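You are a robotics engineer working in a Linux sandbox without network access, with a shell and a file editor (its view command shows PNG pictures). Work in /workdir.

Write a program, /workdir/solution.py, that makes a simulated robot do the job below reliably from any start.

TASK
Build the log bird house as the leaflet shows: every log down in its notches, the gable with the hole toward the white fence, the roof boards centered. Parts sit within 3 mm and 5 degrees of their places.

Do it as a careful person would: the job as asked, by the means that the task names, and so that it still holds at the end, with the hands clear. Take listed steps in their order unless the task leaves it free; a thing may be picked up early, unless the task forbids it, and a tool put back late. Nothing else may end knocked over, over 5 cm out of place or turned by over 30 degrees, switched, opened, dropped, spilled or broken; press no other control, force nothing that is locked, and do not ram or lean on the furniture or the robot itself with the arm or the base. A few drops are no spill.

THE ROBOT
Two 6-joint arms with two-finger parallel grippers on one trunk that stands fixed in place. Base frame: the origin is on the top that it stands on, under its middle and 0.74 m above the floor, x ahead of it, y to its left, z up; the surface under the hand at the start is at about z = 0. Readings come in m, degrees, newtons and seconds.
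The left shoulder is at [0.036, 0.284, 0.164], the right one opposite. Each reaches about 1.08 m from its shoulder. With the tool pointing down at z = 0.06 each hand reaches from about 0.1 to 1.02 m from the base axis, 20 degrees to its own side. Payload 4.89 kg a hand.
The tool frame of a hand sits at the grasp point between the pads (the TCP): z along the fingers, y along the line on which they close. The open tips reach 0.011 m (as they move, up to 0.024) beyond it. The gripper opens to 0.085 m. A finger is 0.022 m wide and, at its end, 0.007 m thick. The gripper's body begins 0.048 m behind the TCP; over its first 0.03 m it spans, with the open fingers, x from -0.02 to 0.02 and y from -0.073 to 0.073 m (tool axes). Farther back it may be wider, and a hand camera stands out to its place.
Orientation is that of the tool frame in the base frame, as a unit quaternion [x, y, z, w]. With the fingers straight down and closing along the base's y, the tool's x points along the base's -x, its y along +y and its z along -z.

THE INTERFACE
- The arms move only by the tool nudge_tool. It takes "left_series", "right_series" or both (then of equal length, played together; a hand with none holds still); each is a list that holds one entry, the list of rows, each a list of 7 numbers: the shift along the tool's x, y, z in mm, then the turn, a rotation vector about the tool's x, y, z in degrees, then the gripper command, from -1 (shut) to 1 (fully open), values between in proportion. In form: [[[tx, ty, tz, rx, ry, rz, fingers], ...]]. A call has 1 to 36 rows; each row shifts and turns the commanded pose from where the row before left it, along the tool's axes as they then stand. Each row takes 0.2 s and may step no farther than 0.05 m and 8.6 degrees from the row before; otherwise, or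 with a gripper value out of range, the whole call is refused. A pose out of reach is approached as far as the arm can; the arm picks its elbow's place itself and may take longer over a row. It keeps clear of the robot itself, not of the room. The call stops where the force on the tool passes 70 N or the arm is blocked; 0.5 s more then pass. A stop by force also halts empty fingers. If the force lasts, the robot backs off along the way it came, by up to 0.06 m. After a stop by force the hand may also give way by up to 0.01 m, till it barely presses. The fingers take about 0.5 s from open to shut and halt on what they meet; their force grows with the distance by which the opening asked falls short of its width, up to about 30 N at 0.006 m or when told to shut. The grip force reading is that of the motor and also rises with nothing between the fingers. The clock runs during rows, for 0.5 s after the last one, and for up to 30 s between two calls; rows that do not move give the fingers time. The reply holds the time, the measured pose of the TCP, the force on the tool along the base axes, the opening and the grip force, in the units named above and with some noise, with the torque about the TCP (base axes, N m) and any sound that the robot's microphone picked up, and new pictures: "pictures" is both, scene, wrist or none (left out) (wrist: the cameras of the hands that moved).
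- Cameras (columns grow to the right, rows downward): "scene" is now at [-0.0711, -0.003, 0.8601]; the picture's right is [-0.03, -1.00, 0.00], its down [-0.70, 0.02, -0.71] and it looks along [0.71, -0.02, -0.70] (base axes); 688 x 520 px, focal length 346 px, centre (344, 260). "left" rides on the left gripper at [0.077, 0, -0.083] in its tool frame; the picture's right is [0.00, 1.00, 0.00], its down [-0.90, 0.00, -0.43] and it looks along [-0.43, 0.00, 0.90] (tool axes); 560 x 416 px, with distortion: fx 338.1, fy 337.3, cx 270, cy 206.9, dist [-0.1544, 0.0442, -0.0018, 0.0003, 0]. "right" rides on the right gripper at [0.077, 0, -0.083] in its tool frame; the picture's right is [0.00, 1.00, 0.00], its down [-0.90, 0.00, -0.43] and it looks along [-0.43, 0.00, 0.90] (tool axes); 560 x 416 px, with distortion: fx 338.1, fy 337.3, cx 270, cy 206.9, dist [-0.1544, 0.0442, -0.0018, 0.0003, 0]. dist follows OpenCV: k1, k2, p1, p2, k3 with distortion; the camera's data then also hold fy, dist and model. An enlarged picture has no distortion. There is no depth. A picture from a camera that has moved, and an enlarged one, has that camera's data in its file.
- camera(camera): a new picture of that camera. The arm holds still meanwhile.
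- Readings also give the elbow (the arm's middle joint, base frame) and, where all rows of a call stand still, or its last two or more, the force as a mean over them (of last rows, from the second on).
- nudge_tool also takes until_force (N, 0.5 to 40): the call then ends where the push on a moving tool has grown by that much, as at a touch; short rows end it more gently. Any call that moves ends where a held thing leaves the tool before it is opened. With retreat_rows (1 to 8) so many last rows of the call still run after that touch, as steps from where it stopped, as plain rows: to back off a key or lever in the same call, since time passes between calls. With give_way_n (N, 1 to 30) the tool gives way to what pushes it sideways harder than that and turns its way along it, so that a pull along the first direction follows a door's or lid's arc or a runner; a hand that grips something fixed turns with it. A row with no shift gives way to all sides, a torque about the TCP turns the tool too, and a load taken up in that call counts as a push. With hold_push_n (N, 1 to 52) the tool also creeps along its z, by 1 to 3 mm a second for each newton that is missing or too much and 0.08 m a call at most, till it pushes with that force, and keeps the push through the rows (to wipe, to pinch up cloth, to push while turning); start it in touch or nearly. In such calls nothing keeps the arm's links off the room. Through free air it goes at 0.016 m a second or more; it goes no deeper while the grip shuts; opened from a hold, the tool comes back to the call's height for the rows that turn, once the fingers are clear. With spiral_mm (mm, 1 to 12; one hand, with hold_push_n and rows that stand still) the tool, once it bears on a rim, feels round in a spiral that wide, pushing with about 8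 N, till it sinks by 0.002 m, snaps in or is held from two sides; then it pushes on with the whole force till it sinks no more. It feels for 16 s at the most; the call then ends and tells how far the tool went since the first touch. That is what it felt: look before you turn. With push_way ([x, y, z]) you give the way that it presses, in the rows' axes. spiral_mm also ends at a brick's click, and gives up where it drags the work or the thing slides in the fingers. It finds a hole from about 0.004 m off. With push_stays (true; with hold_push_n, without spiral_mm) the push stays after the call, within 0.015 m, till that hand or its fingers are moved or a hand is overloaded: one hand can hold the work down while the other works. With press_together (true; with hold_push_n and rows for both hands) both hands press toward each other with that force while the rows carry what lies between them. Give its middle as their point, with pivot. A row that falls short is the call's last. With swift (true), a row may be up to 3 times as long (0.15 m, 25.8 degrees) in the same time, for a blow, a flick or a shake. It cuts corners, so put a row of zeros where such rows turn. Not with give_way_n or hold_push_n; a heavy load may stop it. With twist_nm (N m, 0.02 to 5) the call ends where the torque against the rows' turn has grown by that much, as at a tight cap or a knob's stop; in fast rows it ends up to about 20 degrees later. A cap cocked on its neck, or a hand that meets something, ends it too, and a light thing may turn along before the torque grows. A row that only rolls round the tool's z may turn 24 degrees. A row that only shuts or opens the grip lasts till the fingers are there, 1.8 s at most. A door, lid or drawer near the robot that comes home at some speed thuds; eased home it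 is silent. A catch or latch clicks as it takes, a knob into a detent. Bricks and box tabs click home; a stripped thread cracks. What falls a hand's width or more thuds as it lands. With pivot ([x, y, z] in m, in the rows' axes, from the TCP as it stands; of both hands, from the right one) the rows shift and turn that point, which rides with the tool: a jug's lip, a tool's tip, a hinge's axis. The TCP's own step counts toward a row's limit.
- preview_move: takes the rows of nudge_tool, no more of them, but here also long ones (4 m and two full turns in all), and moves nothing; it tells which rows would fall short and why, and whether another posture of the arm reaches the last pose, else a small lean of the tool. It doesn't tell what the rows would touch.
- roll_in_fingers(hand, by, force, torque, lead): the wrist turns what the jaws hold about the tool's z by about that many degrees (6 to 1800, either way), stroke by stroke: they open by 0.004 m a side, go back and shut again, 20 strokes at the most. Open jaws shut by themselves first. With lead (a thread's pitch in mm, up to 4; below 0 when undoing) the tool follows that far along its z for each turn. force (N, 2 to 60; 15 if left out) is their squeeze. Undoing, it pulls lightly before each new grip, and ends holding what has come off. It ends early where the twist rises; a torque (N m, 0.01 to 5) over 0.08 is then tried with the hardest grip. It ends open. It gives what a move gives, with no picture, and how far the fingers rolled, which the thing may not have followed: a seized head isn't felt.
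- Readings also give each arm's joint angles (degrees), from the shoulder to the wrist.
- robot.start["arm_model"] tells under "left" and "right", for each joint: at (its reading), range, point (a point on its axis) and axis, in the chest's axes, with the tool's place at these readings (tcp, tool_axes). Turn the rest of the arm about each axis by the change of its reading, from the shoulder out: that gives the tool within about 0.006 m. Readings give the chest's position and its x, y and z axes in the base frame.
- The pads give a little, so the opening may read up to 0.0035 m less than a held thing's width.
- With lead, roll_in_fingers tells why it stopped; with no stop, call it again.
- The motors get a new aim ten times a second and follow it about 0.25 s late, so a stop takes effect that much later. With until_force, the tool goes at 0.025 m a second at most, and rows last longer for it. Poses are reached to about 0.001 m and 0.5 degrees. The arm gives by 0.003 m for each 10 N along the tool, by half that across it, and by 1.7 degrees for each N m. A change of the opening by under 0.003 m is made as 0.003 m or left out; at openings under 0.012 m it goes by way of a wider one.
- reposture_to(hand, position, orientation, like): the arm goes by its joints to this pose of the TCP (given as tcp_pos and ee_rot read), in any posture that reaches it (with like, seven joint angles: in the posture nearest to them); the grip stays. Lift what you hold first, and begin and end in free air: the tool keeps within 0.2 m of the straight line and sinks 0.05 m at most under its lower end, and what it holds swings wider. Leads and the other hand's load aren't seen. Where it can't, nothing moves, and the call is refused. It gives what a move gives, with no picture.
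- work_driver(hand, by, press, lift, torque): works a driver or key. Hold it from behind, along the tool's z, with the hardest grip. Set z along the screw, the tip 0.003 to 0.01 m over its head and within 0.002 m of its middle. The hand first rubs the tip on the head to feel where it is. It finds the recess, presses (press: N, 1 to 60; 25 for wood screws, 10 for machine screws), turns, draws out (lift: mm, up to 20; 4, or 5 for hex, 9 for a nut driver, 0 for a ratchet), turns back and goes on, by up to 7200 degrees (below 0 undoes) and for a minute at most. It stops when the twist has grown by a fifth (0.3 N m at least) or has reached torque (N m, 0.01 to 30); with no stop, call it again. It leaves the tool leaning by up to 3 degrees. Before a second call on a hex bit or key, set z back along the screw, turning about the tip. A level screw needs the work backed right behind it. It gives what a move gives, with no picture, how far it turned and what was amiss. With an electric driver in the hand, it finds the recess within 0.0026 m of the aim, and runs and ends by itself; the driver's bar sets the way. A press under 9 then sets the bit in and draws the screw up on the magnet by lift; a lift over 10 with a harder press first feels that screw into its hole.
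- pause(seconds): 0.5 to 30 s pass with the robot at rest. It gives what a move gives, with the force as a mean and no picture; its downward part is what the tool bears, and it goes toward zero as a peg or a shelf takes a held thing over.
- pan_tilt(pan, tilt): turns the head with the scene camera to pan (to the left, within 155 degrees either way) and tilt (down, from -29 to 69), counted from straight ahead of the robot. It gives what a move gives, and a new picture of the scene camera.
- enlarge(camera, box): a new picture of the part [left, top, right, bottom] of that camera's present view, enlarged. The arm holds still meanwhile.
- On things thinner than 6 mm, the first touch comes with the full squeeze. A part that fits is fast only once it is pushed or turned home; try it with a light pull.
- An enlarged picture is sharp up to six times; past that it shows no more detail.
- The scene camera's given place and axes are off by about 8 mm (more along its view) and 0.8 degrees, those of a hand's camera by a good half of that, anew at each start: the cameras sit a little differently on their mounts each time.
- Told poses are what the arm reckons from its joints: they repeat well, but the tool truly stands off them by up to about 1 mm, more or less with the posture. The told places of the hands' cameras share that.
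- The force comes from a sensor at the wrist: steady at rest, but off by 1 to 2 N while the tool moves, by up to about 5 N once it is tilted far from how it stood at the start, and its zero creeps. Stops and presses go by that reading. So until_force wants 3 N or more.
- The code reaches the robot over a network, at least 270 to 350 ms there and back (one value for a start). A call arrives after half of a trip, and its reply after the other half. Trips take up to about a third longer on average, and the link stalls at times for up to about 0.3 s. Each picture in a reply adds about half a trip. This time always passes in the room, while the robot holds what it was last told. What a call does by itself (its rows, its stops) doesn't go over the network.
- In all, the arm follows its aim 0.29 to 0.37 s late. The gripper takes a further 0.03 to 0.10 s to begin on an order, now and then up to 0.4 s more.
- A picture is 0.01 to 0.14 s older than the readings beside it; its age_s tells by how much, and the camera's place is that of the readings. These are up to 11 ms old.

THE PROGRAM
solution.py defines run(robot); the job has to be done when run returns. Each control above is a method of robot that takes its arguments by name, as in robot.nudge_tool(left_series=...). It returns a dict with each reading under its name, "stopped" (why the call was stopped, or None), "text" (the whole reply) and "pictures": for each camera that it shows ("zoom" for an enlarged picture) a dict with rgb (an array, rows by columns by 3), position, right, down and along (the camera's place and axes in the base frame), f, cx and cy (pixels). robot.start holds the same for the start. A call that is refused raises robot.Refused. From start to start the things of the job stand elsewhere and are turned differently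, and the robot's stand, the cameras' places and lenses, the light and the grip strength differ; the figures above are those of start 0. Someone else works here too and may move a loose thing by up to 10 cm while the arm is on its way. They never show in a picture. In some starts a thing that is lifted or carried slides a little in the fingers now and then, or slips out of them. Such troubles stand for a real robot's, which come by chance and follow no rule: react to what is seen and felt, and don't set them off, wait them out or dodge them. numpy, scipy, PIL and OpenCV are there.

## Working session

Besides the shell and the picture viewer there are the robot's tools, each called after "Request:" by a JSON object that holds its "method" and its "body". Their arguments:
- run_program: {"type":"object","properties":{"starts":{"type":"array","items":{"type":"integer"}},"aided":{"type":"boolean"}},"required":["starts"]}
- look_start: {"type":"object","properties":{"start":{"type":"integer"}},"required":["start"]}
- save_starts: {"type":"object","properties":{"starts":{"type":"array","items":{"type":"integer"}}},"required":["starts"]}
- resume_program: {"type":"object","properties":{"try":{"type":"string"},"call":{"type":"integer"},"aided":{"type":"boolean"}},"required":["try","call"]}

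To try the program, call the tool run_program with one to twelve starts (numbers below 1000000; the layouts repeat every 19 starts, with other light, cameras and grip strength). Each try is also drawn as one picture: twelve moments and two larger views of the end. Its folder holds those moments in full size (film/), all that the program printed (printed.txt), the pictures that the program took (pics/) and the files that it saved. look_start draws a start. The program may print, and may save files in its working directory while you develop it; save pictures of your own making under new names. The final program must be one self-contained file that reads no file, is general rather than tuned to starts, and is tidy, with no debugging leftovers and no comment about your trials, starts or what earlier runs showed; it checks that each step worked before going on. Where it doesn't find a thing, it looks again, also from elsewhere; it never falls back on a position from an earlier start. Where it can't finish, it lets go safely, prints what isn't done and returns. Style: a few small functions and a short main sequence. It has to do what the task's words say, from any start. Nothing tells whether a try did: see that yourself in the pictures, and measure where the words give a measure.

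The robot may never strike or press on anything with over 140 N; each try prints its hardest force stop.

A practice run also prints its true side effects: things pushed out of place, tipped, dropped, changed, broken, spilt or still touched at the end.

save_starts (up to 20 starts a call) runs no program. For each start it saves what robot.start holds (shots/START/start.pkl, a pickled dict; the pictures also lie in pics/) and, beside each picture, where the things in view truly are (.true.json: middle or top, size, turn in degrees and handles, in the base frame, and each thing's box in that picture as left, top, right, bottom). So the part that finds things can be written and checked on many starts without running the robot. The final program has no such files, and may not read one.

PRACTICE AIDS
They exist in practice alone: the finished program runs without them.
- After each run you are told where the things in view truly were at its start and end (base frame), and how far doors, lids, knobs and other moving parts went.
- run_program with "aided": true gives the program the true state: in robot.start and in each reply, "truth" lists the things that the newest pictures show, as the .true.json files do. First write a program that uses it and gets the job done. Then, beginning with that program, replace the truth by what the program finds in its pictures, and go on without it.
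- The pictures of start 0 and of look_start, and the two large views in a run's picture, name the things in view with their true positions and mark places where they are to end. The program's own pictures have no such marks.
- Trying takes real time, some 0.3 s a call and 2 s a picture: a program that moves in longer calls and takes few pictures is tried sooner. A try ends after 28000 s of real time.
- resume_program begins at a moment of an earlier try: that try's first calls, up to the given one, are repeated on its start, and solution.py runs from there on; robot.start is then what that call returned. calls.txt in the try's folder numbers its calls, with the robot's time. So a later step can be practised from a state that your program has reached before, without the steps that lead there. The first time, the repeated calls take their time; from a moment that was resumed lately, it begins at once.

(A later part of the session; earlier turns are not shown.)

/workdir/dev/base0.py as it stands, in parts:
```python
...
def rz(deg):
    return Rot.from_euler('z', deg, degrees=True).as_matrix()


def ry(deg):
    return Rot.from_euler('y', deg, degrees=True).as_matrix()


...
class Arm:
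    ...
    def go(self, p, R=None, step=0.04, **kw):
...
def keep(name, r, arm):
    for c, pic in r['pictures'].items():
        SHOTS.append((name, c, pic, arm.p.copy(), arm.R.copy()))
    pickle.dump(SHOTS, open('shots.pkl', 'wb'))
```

Request:
{"method": "run_program", "body": {"starts": [0], "aided": true}}

```text
start 0: the program ran to its end; ended at 25 s after 12 calls; force stops 0; side effects: none; picture: runs/003_start0/film.png
truly, at the start (base frame, m): bird house floor middle [0.824, 0.031, 0.022], turned 93.0 degrees; short log middle [0.71, -0.106, 0.011], turned 174.0 degrees; short log middle [0.721, -0.192, 0.011], turned -159.0 degrees; short log middle [0.738, -0.331, 0.011], turned 7.0 degrees; short log middle [0.719, -0.272, 0.011], turned 171.0 degrees; short log middle [0.685, -0.479, 0.011], turned 5.0 degrees; short log middle [0.687, -0.407, 0.011], turned 159.0 degrees; long log middle [0.907, -0.117, 0.011], turned 178.0 degrees; long log middle [0.926, -0.173, 0.011], turned 173.0 degrees; long log middle [0.919, -0.219, 0.011], turned -180.0 degrees; long log middle [0.918, -0.266, 0.011], turned -179.0 degrees; long log middle [0.921, -0.469, 0.011], turned -152.0 degrees; long log middle [0.929, -0.344, 0.011], turned 25.0 degrees; long log middle [0.835, 0.163, 0.011], turned -176.0 degrees; entrance gable middle [0.73, 0.285, 0.03], turned 102.0 degrees; plain gable middle [0.654, 0.206, 0.03], turned 79.0 degrees
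truly, at the end (base frame, m): bird house floor middle [0.824, 0.031, 0.022], turned 93.0 degrees; short log middle [0.71, -0.106, 0.011], turned 174.0 degrees; short log middle [0.721, -0.192, 0.011], turned -159.0 degrees; short log middle [0.738, -0.331, 0.011], turned 7.0 degrees; short log middle [0.719, -0.272, 0.011], turned 171.0 degrees; long log middle [0.907, -0.117, 0.011], turned 178.0 degrees; long log middle [0.926, -0.173, 0.011], turned 173.0 degrees; long log middle [0.919, -0.219, 0.011], turned -180.0 degrees; long log middle [0.918, -0.266, 0.011], turned -179.0 degrees; long log middle [0.921, -0.469, 0.011], turned -152.0 degrees; long log middle [0.929, -0.344, 0.011], turned 25.0 degrees; long log middle [0.835, 0.163, 0.011], turned -176.0 degrees; entrance gable middle [0.73, 0.285, 0.03], turned 102.0 degrees; plain gable middle [0.654, 0.206, 0.03], turned 79.0 degrees; green roof board middle [0.871, 0.235, 0.005], turned 93.0 degrees; green roof board middle [0.885, 0.304, 0.005], turned 84.0 degrees
(left hand): the arm was blocked (upper arm on something outside); the commanded pose is now the measured one [15.6, 53.5, 0.0, 8.3, 49.4, 81.3, -128.2] t 7.7
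t: 7.7
left_tcp_pos: [0.7199, 0.0579, 0.3466]
left_ee_rot: [0.94, 0.315, -0.132, 0.002]
left_contact_force: [0.7, 0.8, -1.9]
left_ft_torque: [-0.13, 0.1, 0.05]
left_gripper_width: 0.085
left_grip_force: 0.1
left_joint angles: [15.6, 53.5, 0.0, 8.3, 49.4, 81.3, -128.2]
left_elbow: [0.387, 0.3212, 0.4169]
left hand out of reach, approached as far as the arm can: row 8 (row 8: joint 3 at its end (1 is at the shoulder); short by 0.004 m and 4.0 degrees)
right_tcp_pos: [0.6532, -0.2817, 0.2719]
right_ee_rot: [-0.001, 1.0, 0.001, 0.0]
right_contact_force: [0.3, 0.2, -0.2]
right_ft_torque: [-0.03, 0.04, 0.0]
right_gripper_width: 0.085
right_grip_force: 0.1
right_joint angles: [0.4, 14.6, 0.0, 84.4, 99.0, 89.9, 0.3]
right_elbow: [0.167, -0.4119, 0.5751]
left joints allow a turn about the tool's z of: [40.0, -300.0]
the left upper arm leant on something, up to 77 N
chest position: [-0.0002, -0.0001, 0.1639]
chest axes: [[1.0, 0.0, 0.0003], [0.0, 1.0, 0.0002], [-0.0003, -0.0002, 1.0]]
head pan, tilt: [-2.0, 44.7]
hardest press of base, trunk or arm so far: 76 N
stops so far: 1
stopped in row 9 (left hand): the arm was blocked (upper arm on something outside); the commanded pose is now the measured one
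1.90 times; it has an f, cx and cy of its own dict_keys(['stopped', 'text', '1.90 times; it has an f, cx and cy of its own', 'truth', 'pictures']) {'position': array([0.7997, 0.111 , 0.4089]), 'right': array([ 0.5952, -0.7998, -0.0771]), 'down': array([-0.5865, -0.498 ,  0.6387]), 'along': array([-0.5492, -0.335 , -0.7656]), 'f': 640.9, 'cx': 259.2, 'cy': 212.0, 'age_s': 0.024}
go left [0.72 0.1  0.36] err mm [0.2 0.  0.1] deg [-0.16 -0.   -0.16] None [15.3, 34.1, 0.0, 43.2, 77.4, 90.0, -74.5] t 11.8
go left [0.82 0.03 0.2 ] err mm [-1.1 -0.9  3.7] deg [0. 0. 0.] None [18.2, 56.4, 0.0, 26.9, 83.2, 89.9, 18.2] t 15.2
go left [0.72 0.25 0.16] err mm [ 0.3  1.1 -3.7] deg [0.11 0.11 0.  ] None [3.0, 28.4, 0.0, 82.4, 110.7, 89.9, 3.0] t 17.8
go left [0.88 0.33 0.16] err mm [-0.3  0.1 -0.3] deg [0.11 0.34 0.  ] None [-3.1, 49.8, 0.0, 45.4, 94.9, 90.0, -3.1] t 19.9
go right [ 0.72 -0.27  0.14] err mm [ 0.   0.3 -0.7] deg [ 0.    0.23 -0.11] None [1.4, 28.7, 0.0, 84.6, 113.2, 90.0, 1.3] t 21.9
go right [ 0.92 -0.27  0.14] err mm [-0.1 -0.8  0.8] deg [ 0.   -0.11 -0.11] None [1.0, 60.6, 0.0, 28.0, 88.6, 90.0, 0.9] t 24.3
```

```bash
cd /workdir/runs/003_start0; ls -R . | head -80; cat printed.txt | cut -c1-300 | head -8; cat calls.txt | cut -c1-250
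```

```text
.:
calls.txt
film
film.png
pics
printed.txt
shots.pkl
solution.py

./film:
00_0s.png
01_0s.png
02_5s.png
03_5s.png
04_8s.png
05_8s.png
06_15s.png
07_15s.png
08_22s.png
09_22s.png
10_25s.png
11_25s.png

./pics:
000_left.json
000_left.png
000_right.json
000_right.png
000_scene.json
000_scene.png
004_left.json
004_left.png
004_scene.json
004_scene.png
005_zoom.json
005_zoom.png
006_zoom.json
006_zoom.png
007_zoom.json
007_zoom.png
009_left.json
009_left.png
011_left.json
011_left.png
012_left.json
012_left.png
013_right.json
013_right.png
015_right.json
015_right.png
go left [0.6  0.3  0.36] err mm [-0.4 -0.3 -0.2] deg [0.11 0.   0.  ] None [-1.5, 6.1, 0.0, 81.7, 87.7, 89.9, -1.5] t 1.7
go left [0.72 0.1  0.36] err mm [ 0.   0.7 -0.6] deg [0.08 0.24 0.  ] None [15.4, 34.3, 0.0, 42.9, 77.0, 90.3, -74.6] t 5.1
go left [0.72 0.03 0.33] err mm [-0.1 27.9 16.6] deg [ -8.25   8.62 -34.84] stopped in row 9 (left hand): the arm was blocked (upper arm on something outside); the commanded pose is now the measured one [15.6, 53.5, 0.0, 8.3, 49.4, 81.3, -128.2] t 7.7
t: 7.7
left_tcp_pos: [0.7199, 0.0579, 0.3466]
left_ee_rot: [0.94, 0.315, -0.132, 0.002]
left_contact_force: [0.7, 0.8, -1.9]
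left_ft_torque: [-0.13, 0.1, 0.05]
1 1.7 s nudge_tool
2 5.1 s nudge_tool
3 7.7 s nudge_tool
4 8.3 s enlarge
5 8.8 s enlarge
6 9.3 s enlarge
7 11.8 s nudge_tool
8 15.2 s nudge_tool
9 17.8 s nudge_tool
10 19.9 s nudge_tool
11 21.9 s nudge_tool
12 24.3 s nudge_tool
```

View /workdir/runs/003_start0/film.png

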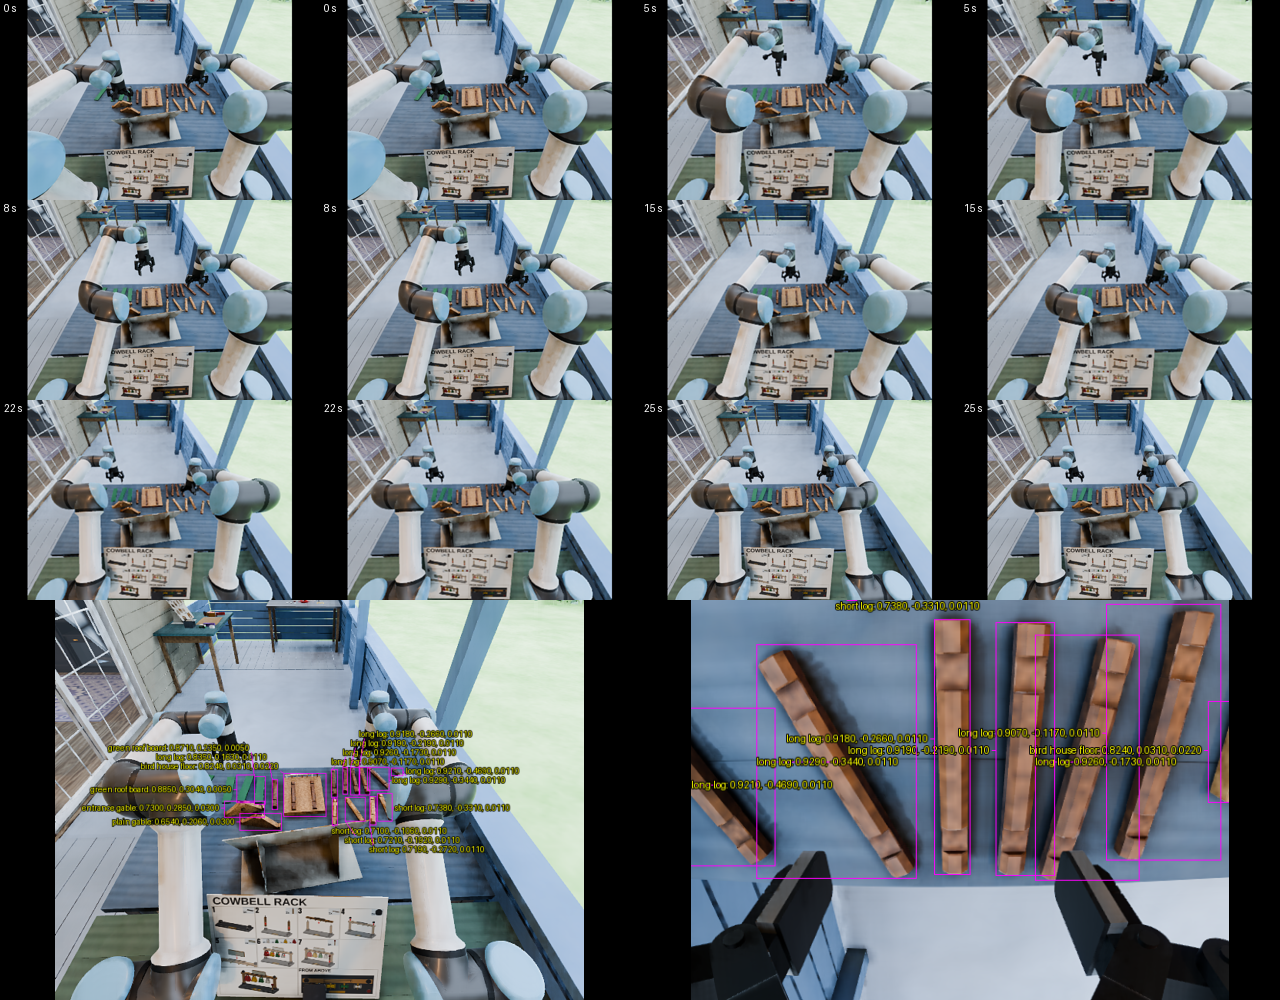

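View /workdir/runs/003_start0/pics/004_left.png

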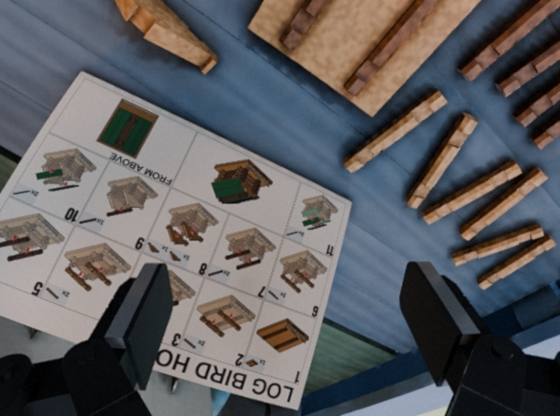

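View /workdir/runs/003_start0/pics/004_scene.png

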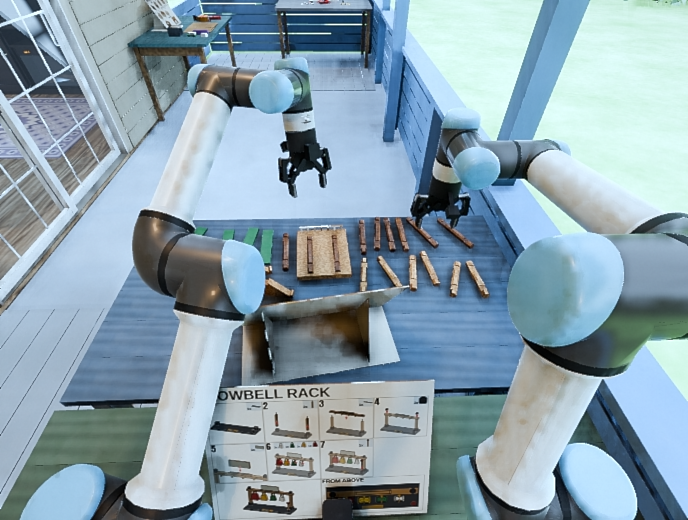

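View /workdir/runs/003_start0/pics/009_left.png

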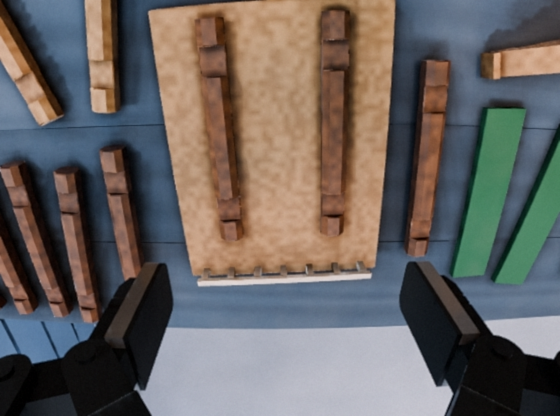

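```bash
cd /workdir/runs/003_start0/pics; python3 -c "
import cv2,numpy as np
a=[cv2.imread(f) for f in ['011_left.png','012_left.png','013_right.png','015_right.png']]
cv2.imwrite('/workdir/v/a.png',np.vstack([np.hstack(a[:2]),np.hstack(a[2:])]))
print([cv2.imread(f'00{i}_zoom.png').shape for i in (5,6,7)])
"; cat 005_zoom.json 006_zoom.json 007_zoom.json 004_left.json
```

```text
[(414, 560, 3), (414, 560, 3), (414, 560, 3)]
{"position": [0.7997, 0.111, 0.409], "right": [0.5952, -0.7998, -0.077], "down": [-0.5865, -0.498, 0.6387], "along": [-0.5492, -0.3351, -0.7656], "f": 588.2, "cx": 539.2, "cy": 410.5, "age_s": 0.053}{"position": [0.7997, 0.111, 0.409], "right": [0.5952, -0.7999, -0.0771], "down": [-0.5865, -0.498, 0.6386], "along": [-0.5492, -0.335, -0.7656], "f": 586.2, "cx": -16.9, "cy": 410.4, "age_s": 0.022}{"position": [0.7997, 0.111, 0.4089], "right": [0.5952, -0.7998, -0.0771], "down": [-0.5865, -0.498, 0.6387], "along": [-0.5492, -0.335, -0.7656], "f": 640.9, "cx": 259.2, "cy": 212.0, "age_s": 0.024}{"position": [0.8002, 0.111, 0.4078], "right": [0.5941, -0.8004, -0.0796], "down": [-0.585, -0.498, 0.6401], "along": [-0.552, -0.3338, -0.7641], "f": 338.1, "cx": 270.0, "cy": 206.9, "fy": 337.3, "dist": [-0.1544, 0.0442, -0.0018, 0.0003, 0], "model": "radial", "age_s": 0.047}
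```

View /workdir/v/a.png

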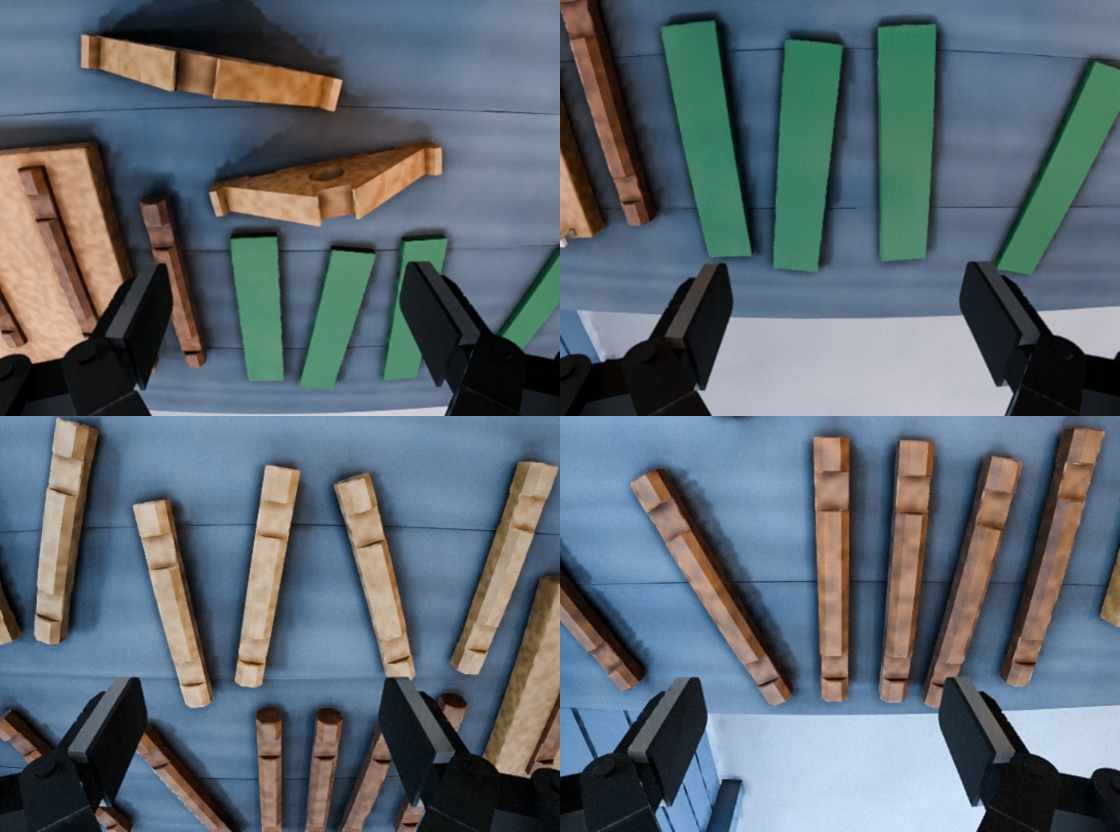

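```bash
cd /workdir; python3 -c "
import pickle,cv2,numpy as np
ims=[]
for n in range(19):
    s=pickle.load(open(f'shots/{n}/start.pkl','rb'))
    p=s['pictures']['scene']
    im=p['rgb'][:,:,::-1].copy()
    print(n,p['position'],p['f'],s['head pan, tilt'],s['left_tcp_pos'],s['right_tcp_pos'],s['chest position'],s['pictures']['left']['f'],s['pictures']['right']['f'])
    im=im[140:,60:620].copy()
    cv2.putText(im,str(n),(5,25),0,0.9,(0,0,255),2)
    ims.append(im)
ims.append(ims[0]*0)
cv2.imwrite('v/a.png',np.vstack([np.hstack(ims[i:i+3]) for i in (1,4,7)]))
cv2.imwrite('v/b.png',np.vstack([np.hstack(ims[i:i+3]) for i in (10,13,16)]))
"
```

```text
0 [-0.0711 -0.003   0.8601] 346.4 [-2.0, 44.7] [0.523, 0.2027, 0.2838] [0.6533, -0.2815, 0.2719] [-0.0002, -0.0001, 0.1639] 338.1 338.1
1 [-0.0636 -0.0026  0.8751] 300.2 [-1.6, 35.4] [0.5447, 0.1342, 0.2731] [0.6534, -0.2819, 0.2717] [0.0001, 0.0, 0.1639] 338.1 338.1
2 [-7.280e-02 -2.000e-04  8.573e-01] 312.9 [-0.1, 46.6] [0.5965, 0.217, 0.2985] [0.6527, -0.2824, 0.2716] [0.0001, 0.0, 0.164] 338.1 338.1
3 [-0.0676  0.017   0.8693] 274.1 [10.4, 38.9] [0.549, 0.1171, 0.3184] [0.6535, -0.282, 0.2714] [-0.0001, 0.0001, 0.164] 338.1 338.1
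4 [-0.0634 -0.0037  0.8759] 295.5 [-2.2, 34.9] [0.5539, 0.0906, 0.3413] [0.3874, -0.2747, 0.3163] [0.0001, -0.0, 0.164] 338.1 338.1
5 [-7.120e-02 -2.000e-04  8.598e-01] 284.0 [-0.1, 44.9] [0.584, 0.1248, 0.2941] [0.6536, -0.2818, 0.2725] [-0.0001, -0.0001, 0.1639] 338.1 338.1
6 [-0.0688 -0.0108  0.8648] 328.0 [-6.8, 41.6] [0.5469, 0.1244, 0.3023] [0.6536, -0.2823, 0.2716] [-0.0001, -0.0001, 0.164] 338.1 338.1
7 [-0.0793 -0.0172  0.8505] 302.8 [-12.0, 51.1] [0.5846, 0.1055, 0.2762] [0.6537, -0.2814, 0.2716] [-0.0002, 0.0, 0.164] 338.1 338.1
8 [-0.072   0.0082  0.8591] 294.4 [5.4, 45.3] [0.5198, 0.2109, 0.3298] [0.6532, -0.2817, 0.2715] [-0.0, -0.0, 0.1638] 338.1 338.1
9 [-0.0735 -0.0098  0.8569] 297.3 [-6.5, 46.8] [0.593, 0.1316, 0.2624] [0.3892, -0.2718, 0.3213] [0.0001, -0.0002, 0.164] 338.1 338.1
10 [-0.073  -0.0074  0.8574] 261.5 [-4.9, 46.4] [0.5488, 0.1168, 0.3012] [0.4007, -0.2543, 0.3544] [0.0, -0.0001, 0.1638] 338.1 338.1
11 [-0.0671 -0.019   0.8714] 303.1 [-11.5, 37.7] [0.5478, 0.12, 0.3126] [0.3018, -0.2445, 0.223] [0.0, -0.0002, 0.1641] 338.1 338.1
12 [-0.0714  0.0019  0.8596] 336.4 [1.2, 45.0] [0.5348, 0.1699, 0.298] [0.6534, -0.2822, 0.272] [0.0001, 0.0002, 0.1641] 338.1 338.1
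13 [-0.0767  0.0075  0.852 ] 286.8 [5.2, 50.1] [0.5341, 0.1707, 0.3336] [0.6533, -0.2821, 0.2712] [-0.0, 0.0001, 0.1641] 338.1 338.1
14 [-0.0713 -0.0021  0.8596] 346.2 [-1.3, 45.0] [0.5485, 0.1192, 0.2508] [0.653, -0.2818, 0.2733] [-0.0001, -0.0, 0.1639] 338.1 338.1
15 [-7.190e-02 -4.000e-04  8.586e-01] 325.1 [-0.3, 45.7] [0.5254, 0.1961, 0.3274] [0.654, -0.2817, 0.2712] [-0.0001, -0.0002, 0.1639] 338.1 338.1
16 [-0.0692  0.0012  0.8634] 327.2 [0.8, 42.6] [0.6368, 0.2745, 0.285] [0.6536, -0.2822, 0.2725] [-0.0, 0.0002, 0.164] 338.1 338.1
17 [-7.560e-02  7.000e-04  8.531e-01] 345.1 [0.5, 49.3] [0.5353, 0.1686, 0.3347] [0.653, -0.2821, 0.272] [-0.0001, 0.0001, 0.1639] 338.1 338.1
18 [-0.0663  0.0143  0.8712] 332.1 [8.7, 37.8] [0.585, 0.1183, 0.281] [0.6529, -0.2817, 0.272] [0.0001, 0.0001, 0.164] 338.1 338.1
```

View /workdir/v/a.png

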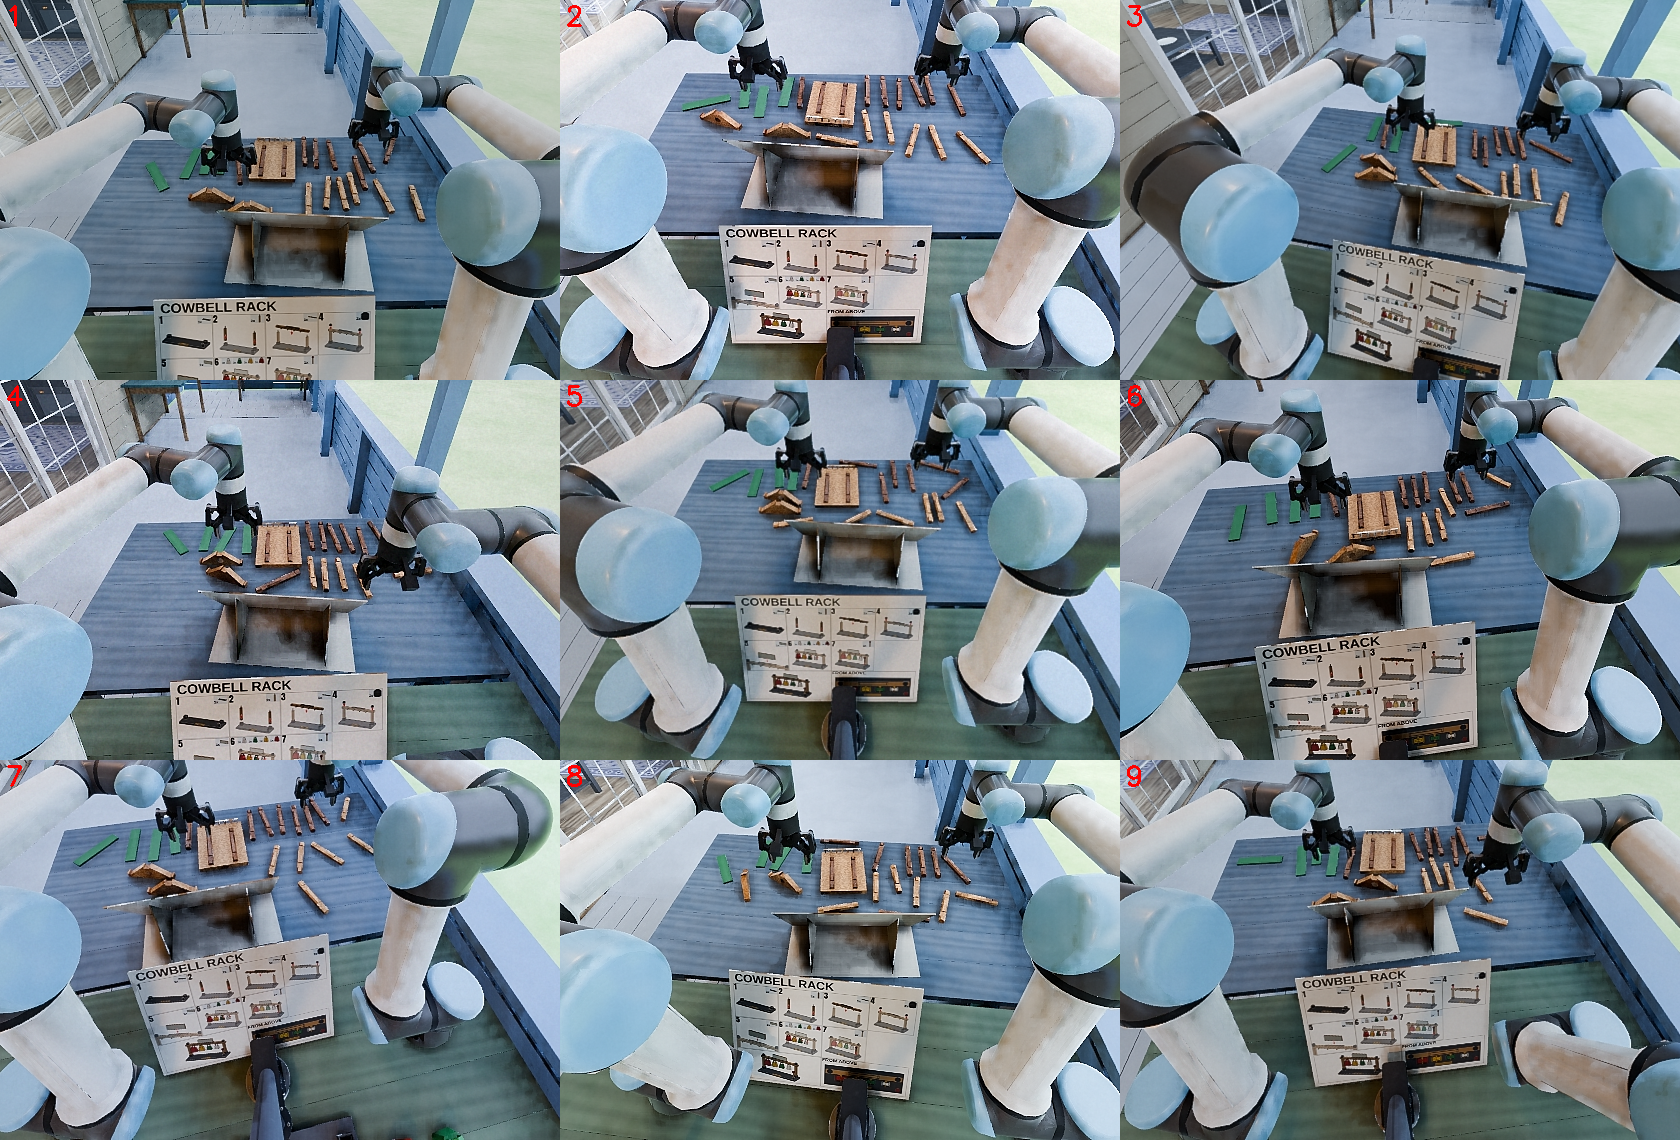

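View /workdir/v/b.png

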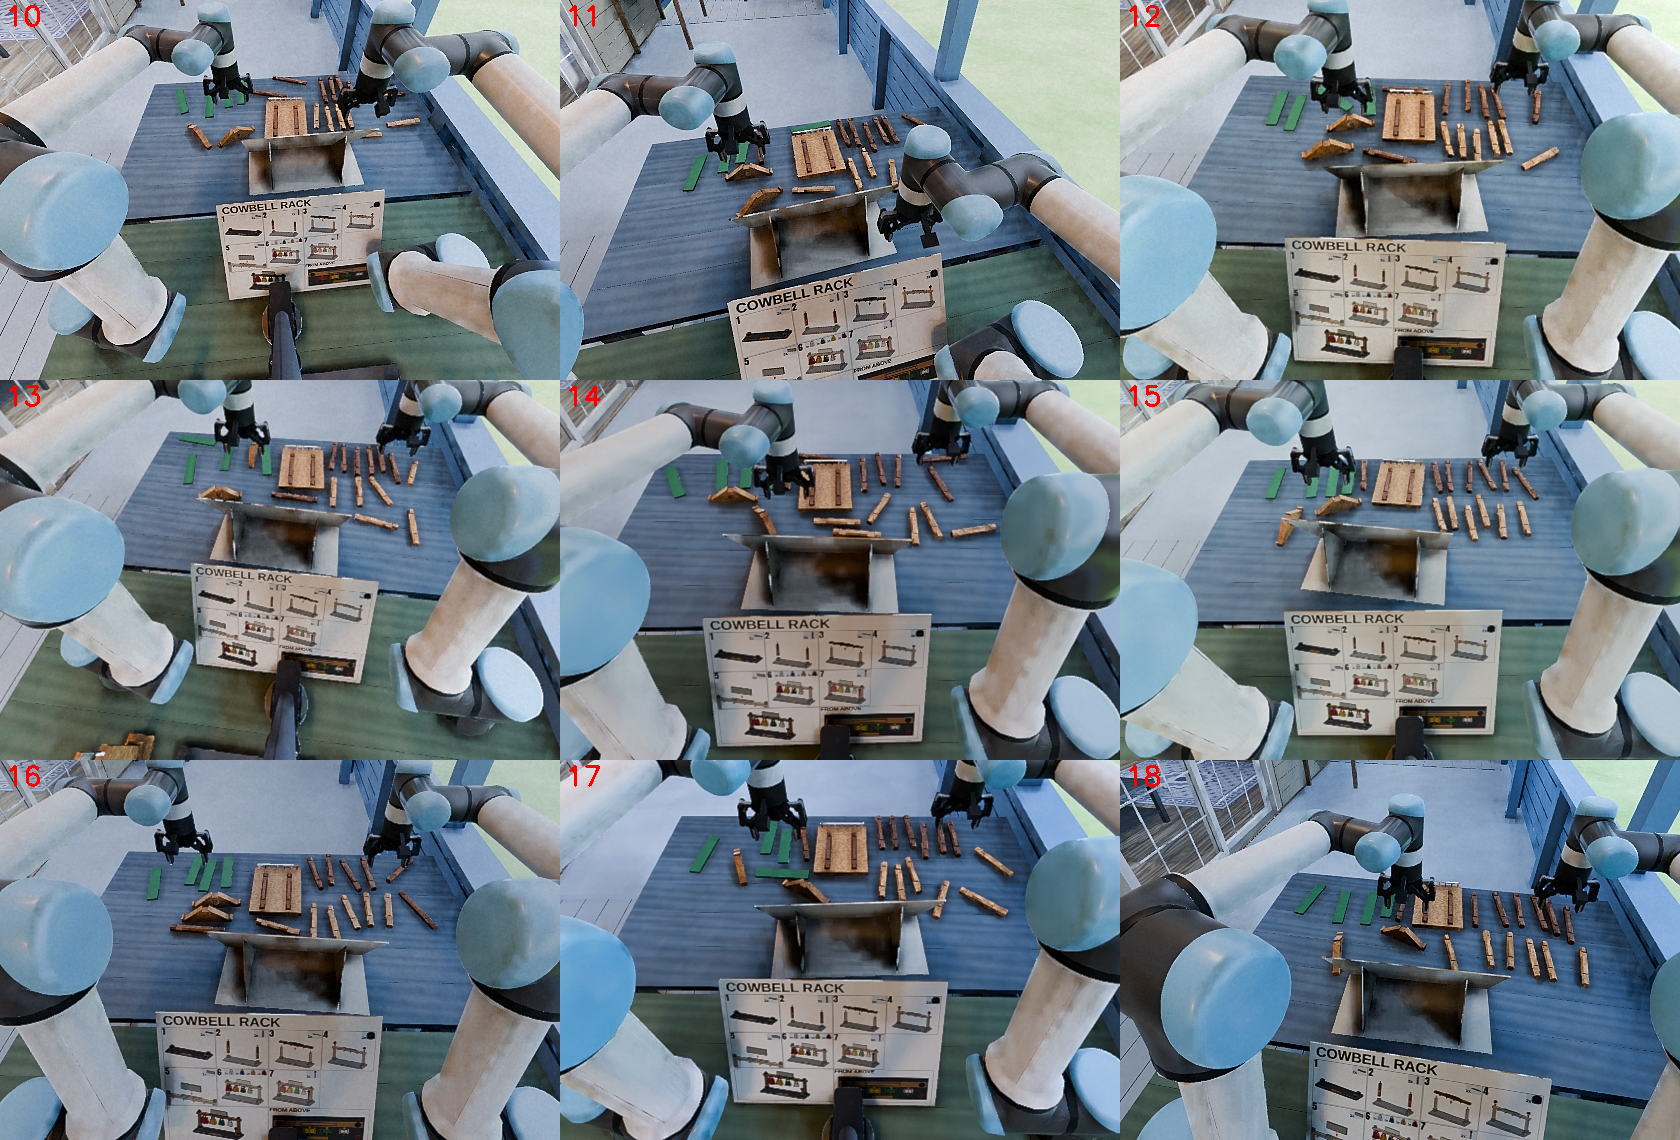

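```bash
cd /workdir; cat > dev/card.py <<'E'
import pickle,cv2,numpy as np
from scipy.optimize import least_squares
def ray(p,uv):
    d=p['along']+p['right']*(uv[0]-p['cx'])/p['f']+p['down']*(uv[1]-p['cy'])/p['f']
    return d
def proj(p,X):
    d=np.atleast_2d(X)-p['position']
    return np.c_[d@p['right'],d@p['down']]/(d@p['along'])[:,None]*p['f']+[p['cx'],p['cy']]
for n in range(19):
    s=pickle.load(open(f'shots/{n}/start.pkl','rb'))
    p=s['pictures']['scene']; im=p['rgb']
    seed=proj(p,[0.2,0.02,0.12])[0]
    g=im[:,:,0].astype(float)
    m=(g>0.6*np.percentile(g[int(seed[1])-20:int(seed[1])+20,int(seed[0])-60:int(seed[0])+60],70)).astype(np.uint8)
    m=cv2.morphologyEx(m,cv2.MORPH_OPEN,np.ones((3,3),np.uint8))
    cs,_=cv2.findContours(m,cv2.RETR_EXTERNAL,cv2.CHAIN_APPROX_NONE)
    c=[c for c in cs if cv2.pointPolygonTest(c,tuple(seed),False)>0]
    if not c: print(n,'none'); continue
    q=cv2.approxPolyDP(cv2.convexHull(c[0]),6,True)[:,0]
    if len(q)!=4 or q[:,1].max()>=518: print(n,'cut',q.tolist()); continue
    q=q[np.argsort(q[:,1])]; t=q[:2][np.argsort(q[:2,0])]; b=q[2:][np.argsort(q[2:,0])]
    q=np.r_[t,b]
    def model(x):
        cx,cy,yaw,w,h,lean=x
        u=np.array([-np.sin(yaw),np.cos(yaw),0]); f=np.array([np.cos(yaw),np.sin(yaw),0])
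        v=f*np.sin(lean)+np.array([0,0,np.cos(lean)])
        c=np.array([cx,cy,0.004])
        return np.array([c+u*w/2+v*h,c-u*w/2+v*h,c+u*w/2,c-u*w/2])
    r=least_squares(lambda x:(proj(p,model(x))-q).ravel(),[0.1,0.02,0,0.4,0.27,0.5])
    print(n,np.round(r.x,3),round(r.cost,1),np.round(model(r.x)[:2],3).tolist())
E
python3 dev/card.py
```

```text
0 cut [[198, 389], [243, 330], [433, 381], [426, 512], [215, 519]]
1 cut [[434, 436], [433, 519], [217, 514], [214, 439]]
2 cut [[431, 365], [420, 482], [190, 518], [219, 365]]
3 cut [[283, 381], [464, 414], [447, 518], [348, 511], [268, 491]]
4 cut [[447, 434], [446, 519], [234, 519], [230, 442]]
5 [ 0.078  0.032 -0.006  0.42   0.3    0.508] 0.2 [[0.225, 0.241, 0.266], [0.222, -0.179, 0.266]]
6 cut [[414, 382], [416, 506], [314, 519], [214, 518], [197, 406], [360, 334]]
7 cut [[388, 314], [393, 415], [223, 454], [187, 354], [206, 298], [330, 273]]
8 cut [[423, 368], [408, 479], [213, 501], [229, 349], [294, 312]]
9 [ 0.076 -0.023 -0.004  0.419  0.3    0.521] 0.1 [[0.227, 0.186, 0.264], [0.225, -0.233, 0.264]]
10 [ 0.046 -0.078 -0.062  0.445  0.292  0.799] 148.8 [[0.268, 0.131, 0.208], [0.241, -0.313, 0.208]]
11 cut [[441, 394], [445, 461], [434, 493], [357, 519], [241, 518], [229, 442]]
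12 cut [[224, 378], [282, 325], [446, 383], [431, 506], [235, 499]]
13 cut [[438, 341], [419, 442], [257, 423], [251, 323], [397, 287]]
14 [ 0.082  0.044 -0.008  0.42   0.291  0.542] 1.2 [[0.234, 0.252, 0.254], [0.23, -0.168, 0.254]]
15 [0.058 0.019 0.001 0.419 0.302 0.537] 0.1 [[0.213, 0.228, 0.264], [0.213, -0.191, 0.264]]
16 cut [[217, 391], [442, 396], [431, 519], [196, 519]]
17 [ 0.041  0.024 -0.003  0.417  0.294  0.554] 0.6 [[0.196, 0.232, 0.254], [0.195, -0.185, 0.254]]
18 [0.167 0.    0.085 0.47  0.194 0.38 ] 166.1 [[0.219, 0.241, 0.184], [0.259, -0.227, 0.184]]
```

```bash
cd /workdir; cat > dev/kin0.py <<'E'
import numpy as np
SIDE={'left':1.0,'right':-1.0}
def joints(side,p,R):
    s=SIDE[side]
    base=np.array([0.06,0.42*s,0.164])
    W=p-0.242*R[:,2]
    d=W-base
    r=np.hypot(d[0],d[1])
    head=np.arctan2(d[1],d[0])+s*np.arcsin(0.134/r)
    f=np.array([np.cos(head),np.sin(head),0]); l=np.array([-f[1],f[0],0])
    a=np.cross(R[:,2],l); a/=np.linalg.norm(a)
    w=d-0.1*a
    u,v=w@f,w[2]; D=np.hypot(u,v)
    if D>0.425+0.392: return None
    j2=np.arctan2(u,v)-np.arccos((0.425**2+D*D-0.392**2)/(2*0.425*D))
    j4=np.pi-np.arccos((0.425**2+0.392**2-D*D)/(2*0.425*0.392))
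    inw=-s*l
    sh=base+0.138*inw
    el=sh+0.425*(f*np.sin(j2)+np.array([0,0,np.cos(j2)]))
    w1=base+f*u+np.array([0,0,v])+0.007*inw
    j7=s*np.arctan2(-(a@R[:,1])*-1,-(a@R[:,0]))
    return dict(j1=-s*np.degrees(head),j2=np.degrees(j2),j4=np.degrees(j4),j7=np.degrees(j7),sh=sh,el=el,el2=el-0.131*inw,w1=w1,w2=w1+0.127*inw,W=W)
def card_pts(cx,cy,yaw,lean=np.radians(30)):
    u=np.array([-np.sin(yaw),np.cos(yaw),0]); f=np.array([np.cos(yaw),np.sin(yaw),0])
    v=f*np.sin(lean)+np.array([0,0,np.cos(lean)])
    c=np.array([cx,cy,0.004])
    return np.array([c+u*.21+v*.297,c-u*.21+v*.297,c+u*.21,c-u*.21])
def segdist(a,b,P):
    t=np.clip((P-a)@(b-a)/((b-a)@(b-a)),0,1)
    return np.linalg.norm(P-a-t[:,None]*(b-a),axis=1).min()
def card_outline(c):
    t=np.linspace(0,1,100)[:,None]
    return np.r_[c[0]+t*(c[1]-c[0]),c[0]+t*(c[2]-c[0]),c[1]+t*(c[3]-c[1])]
E
cat > dev/card2.py <<'E'
import sys; sys.path.insert(0,'dev')
from kin0 import *
import pickle,cv2,json
from scipy.optimize import minimize
from scipy.ndimage import map_coordinates
from scipy.spatial.transform import Rotation as Rot
def proj(p,X):
    d=np.atleast_2d(X)-p['position']
    return np.c_[d@p['right'],d@p['down']]/(d@p['along'])[:,None]*p['f']+[p['cx'],p['cy']]
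out={}
for n in range(19):
    s=pickle.load(open(f'shots/{n}/start.pkl','rb'))
    p=s['pictures']['scene']; g=cv2.GaussianBlur(p['rgb'][:,:,0].astype(np.float32),(0,0),0.8)
    def score(x,w):
        c=card_pts(*x); O=card_outline(c)[::3]
        m=c.mean(0); uv=proj(p,O); mm=proj(p,m)
        nrm=np.zeros_like(uv); nrm[:34]=[0,1]; nrm[34:67]=[1,0]; nrm[67:]=[-1,0]
        a=map_coordinates(g,(uv+nrm*w)[:,::-1].T,order=1,mode='nearest'); b=map_coordinates(g,(uv-nrm*w)[:,::-1].T,order=1,mode='nearest')
        return -np.clip(a-b,-30,70).mean()
    best=min(((score((x,y,a),3),x,y,a) for x in np.arange(-0.05,0.18,0.008) for y in np.arange(-0.15,0.15,0.008) for a in (-0.1,-0.05,0,0.05,0.1)))
    r=minimize(score,best[1:],args=(1.5,),method='Nelder-Mead',options=dict(initial_simplex=np.array(best[1:])+np.r_[np.zeros((1,3)),np.diag([.004,.004,.02])]))
    fl=[t for t in json.load(open(f'shots/{n}/pics/000_scene.true.json'))['things'] if 'floor' in t['name']][0]
    print(n,np.round(r.x,3),round(r.fun),fl['centre'],fl['yaw'])
    out[n]=r.x
pickle.dump(out,open('dev/cards.pkl','wb'))
O=card_outline(card_pts(*out[0]))
DOWN=np.diag([-1.,1,-1])
for P,R in (([0.8189,0.0291,0.2037],DOWN),([0.7199,0.0579,0.3466],Rot.from_quat([0.94,0.315,-0.132,0.002]).as_matrix()),([.72,.1,.36],Rot.from_euler('z',-90,degrees=True).as_matrix()@DOWN)):
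    j=joints('left',np.array(P),R); print({k:np.round(v,3) for k,v in j.items()},segdist(j['sh'],j['el'],O))
E
python3 dev/card2.py
```

```text
0 [0.056 0.036 0.004] -44 [0.824, 0.031, 0.022] 93.0
1 [ 0.063  0.024 -0.012] -46 [0.877, 0.027, 0.022] 87.0
2 [ 0.053  0.039 -0.   ] -56 [0.839, 0.034, 0.022] -95.0
3 [0.067 0.023 0.007] -61 [0.837, 0.049, 0.022] 92.0
4 [ 0.064 -0.006  0.002] -50 [0.854, -0.03, 0.022] 89.0
5 [ 0.078  0.032 -0.008] -56 [0.833, 0.03, 0.022] 90.0
6 [ 0.087  0.023 -0.002] -61 [0.792, 0.009, 0.022] -88.0
7 [ 0.072  0.034 -0.009] -62 [0.804, 0.044, 0.022] 90.0
8 [ 0.067  0.081 -0.013] -61 [0.812, 0.097, 0.022] 97.0
9 [ 0.078 -0.024 -0.002] -69 [0.87, -0.022, 0.022] 85.0
10 [ 0.081 -0.081  0.02 ] -63 [0.718, -0.076, 0.022] 85.0
11 [ 0.069 -0.081  0.02 ] -40 [0.827, -0.093, 0.022] 92.0
12 [ 0.067  0.028 -0.01 ] -52 [0.802, 0.004, 0.022] 89.0
13 [ 0.059  0.04  -0.014] -64 [0.825, 0.013, 0.022] 92.0
14 [ 0.081  0.042 -0.005] -64 [0.833, 0.03, 0.022] 90.0
15 [0.064 0.018 0.009] -61 [0.863, 0.027, 0.022] 84.0
16 [ 0.066  0.031 -0.017] -44 [0.804, 0.037, 0.022] 89.0
17 [ 0.047  0.024 -0.002] -65 [0.833, 0.03, 0.022] 90.0
18 [ 0.06   0.004 -0.001] -36 [0.901, 0.04, 0.022] 92.0
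{'j1': np.float64(18.221), 'j2': np.float64(56.356), 'j4': np.float64(26.87), 'j7': np.float64(-18.221), 'sh': array([0.017, 0.289, 0.164]), 'el': array([0.353, 0.178, 0.399]), 'el2': array([0.394, 0.303, 0.399]), 'w1': array([0.764, 0.181, 0.446]), 'w2': array([0.724, 0.06 , 0.446]), 'W': array([0.819, 0.029, 0.446])} 0.027450882531901002
{'j1': np.float64(15.672), 'j2': np.float64(53.64), 'j4': np.float64(8.056), 'j7': np.float64(128.225), 'sh': array([0.023, 0.287, 0.164]), 'el': array([0.352, 0.195, 0.416]), 'el2': array([0.388, 0.321, 0.416]), 'w1': array([0.72 , 0.228, 0.602]), 'w2': array([0.686, 0.105, 0.602]), 'W': array([0.78 , 0.079, 0.58 ])} 0.03251234708437399
{'j1': np.float64(15.34), 'j2': np.float64(34.184), 'j4': np.float64(43.08), 'j7': np.float64(74.66), 'sh': array([0.023, 0.287, 0.164]), 'el': array([0.254, 0.224, 0.516]), 'el2': array([0.288, 0.35 , 0.516]), 'w1': array([0.657, 0.249, 0.602]), 'w2': array([0.624, 0.126, 0.602]), 'W': array([0.72 , 0.1  , 0.602])} 0.09814873039456672
```

```bash
cd /workdir; cat dev/base0.py - > solution.py <<'E'


def zooms(robot, arm, name, boxes):
    for box in boxes:
        r = robot.enlarge(camera=arm.side, box=box)
        keep(name, r, arm)


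def run(robot):
    L, Rr = Arm(robot, 'left'), Arm(robot, 'right')
    L.go([0.52, 0.4, 0.36], DOWN)
    Rr.go([0.66, -0.15, 0.36], rz(90) @ DOWN)
    r = Rr.go([0.66, -0.02, 0.33], ry(22) @ rz(179) @ DOWN, pictures='wrist')
    r = robot.camera(camera='right')
    keep('leaf', r, Rr)
    zooms(robot, Rr, 'leafz', [[x, y, x + 140, y + 104] for y in (40, 130, 220) for x in (70, 200, 330)])
    Rr.go([0.66, -0.15, 0.36], rz(90) @ DOWN)
    Rr.go([0.66, -0.3, 0.3], DOWN)
    # card from two sides
    r = L.go([0.36, 0.32, 0.42], rz(-90) @ DOWN)
    r = robot.camera(camera='left'); keep('card', r, L)
    r = L.go([0.36, 0.15, 0.45], rz(-135) @ DOWN)
    r = robot.camera(camera='left'); keep('card', r, L)
    r = robot.pan_tilt(pan=0, tilt=65); keep('head', r, L)
    L.go([0.6, 0.3, 0.4], DOWN)
    # gable from the front
    L.go([0.84, 0.31, 0.12], rz(-168) @ ry(-35) @ DOWN if False else rz(-160) @ DOWN)
    r = robot.camera(camera='left'); keep('gable', r, L)
    L.go([0.80, 0.30, 0.07], rz(-168) @ ry(-30) @ DOWN)
    r = robot.camera(camera='left'); keep('gable', r, L)
    zooms(robot, L, 'gablez', [[70, 40, 490, 352]])
    L.go([0.80, 0.30, 0.16], rz(-90) @ DOWN)
    L.go([0.82, 0.20, 0.05], rz(-86) @ ry(-35) @ DOWN)
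    r = robot.camera(camera='left'); keep('logside', r, L)
    zooms(robot, L, 'logz', [[0, 60, 280, 268], [280, 60, 560, 268]])
    L.go([0.76, 0.2, 0.2], DOWN)
    L.go([0.78, 0.03, 0.2], DOWN)
    for x in np.arange(0.785, 0.83, 0.005):
        L.p = np.array([x - 0.005, 0.03, 0.2])
        r = L.go([x, 0.03, 0.2])
        if 'leant' in r['text'] or L.p[2] > 0.2015:
            print(r['text'])
            break
    L.go([0.76, 0.2, 0.2], DOWN)
E
```

```text
(no output)
```

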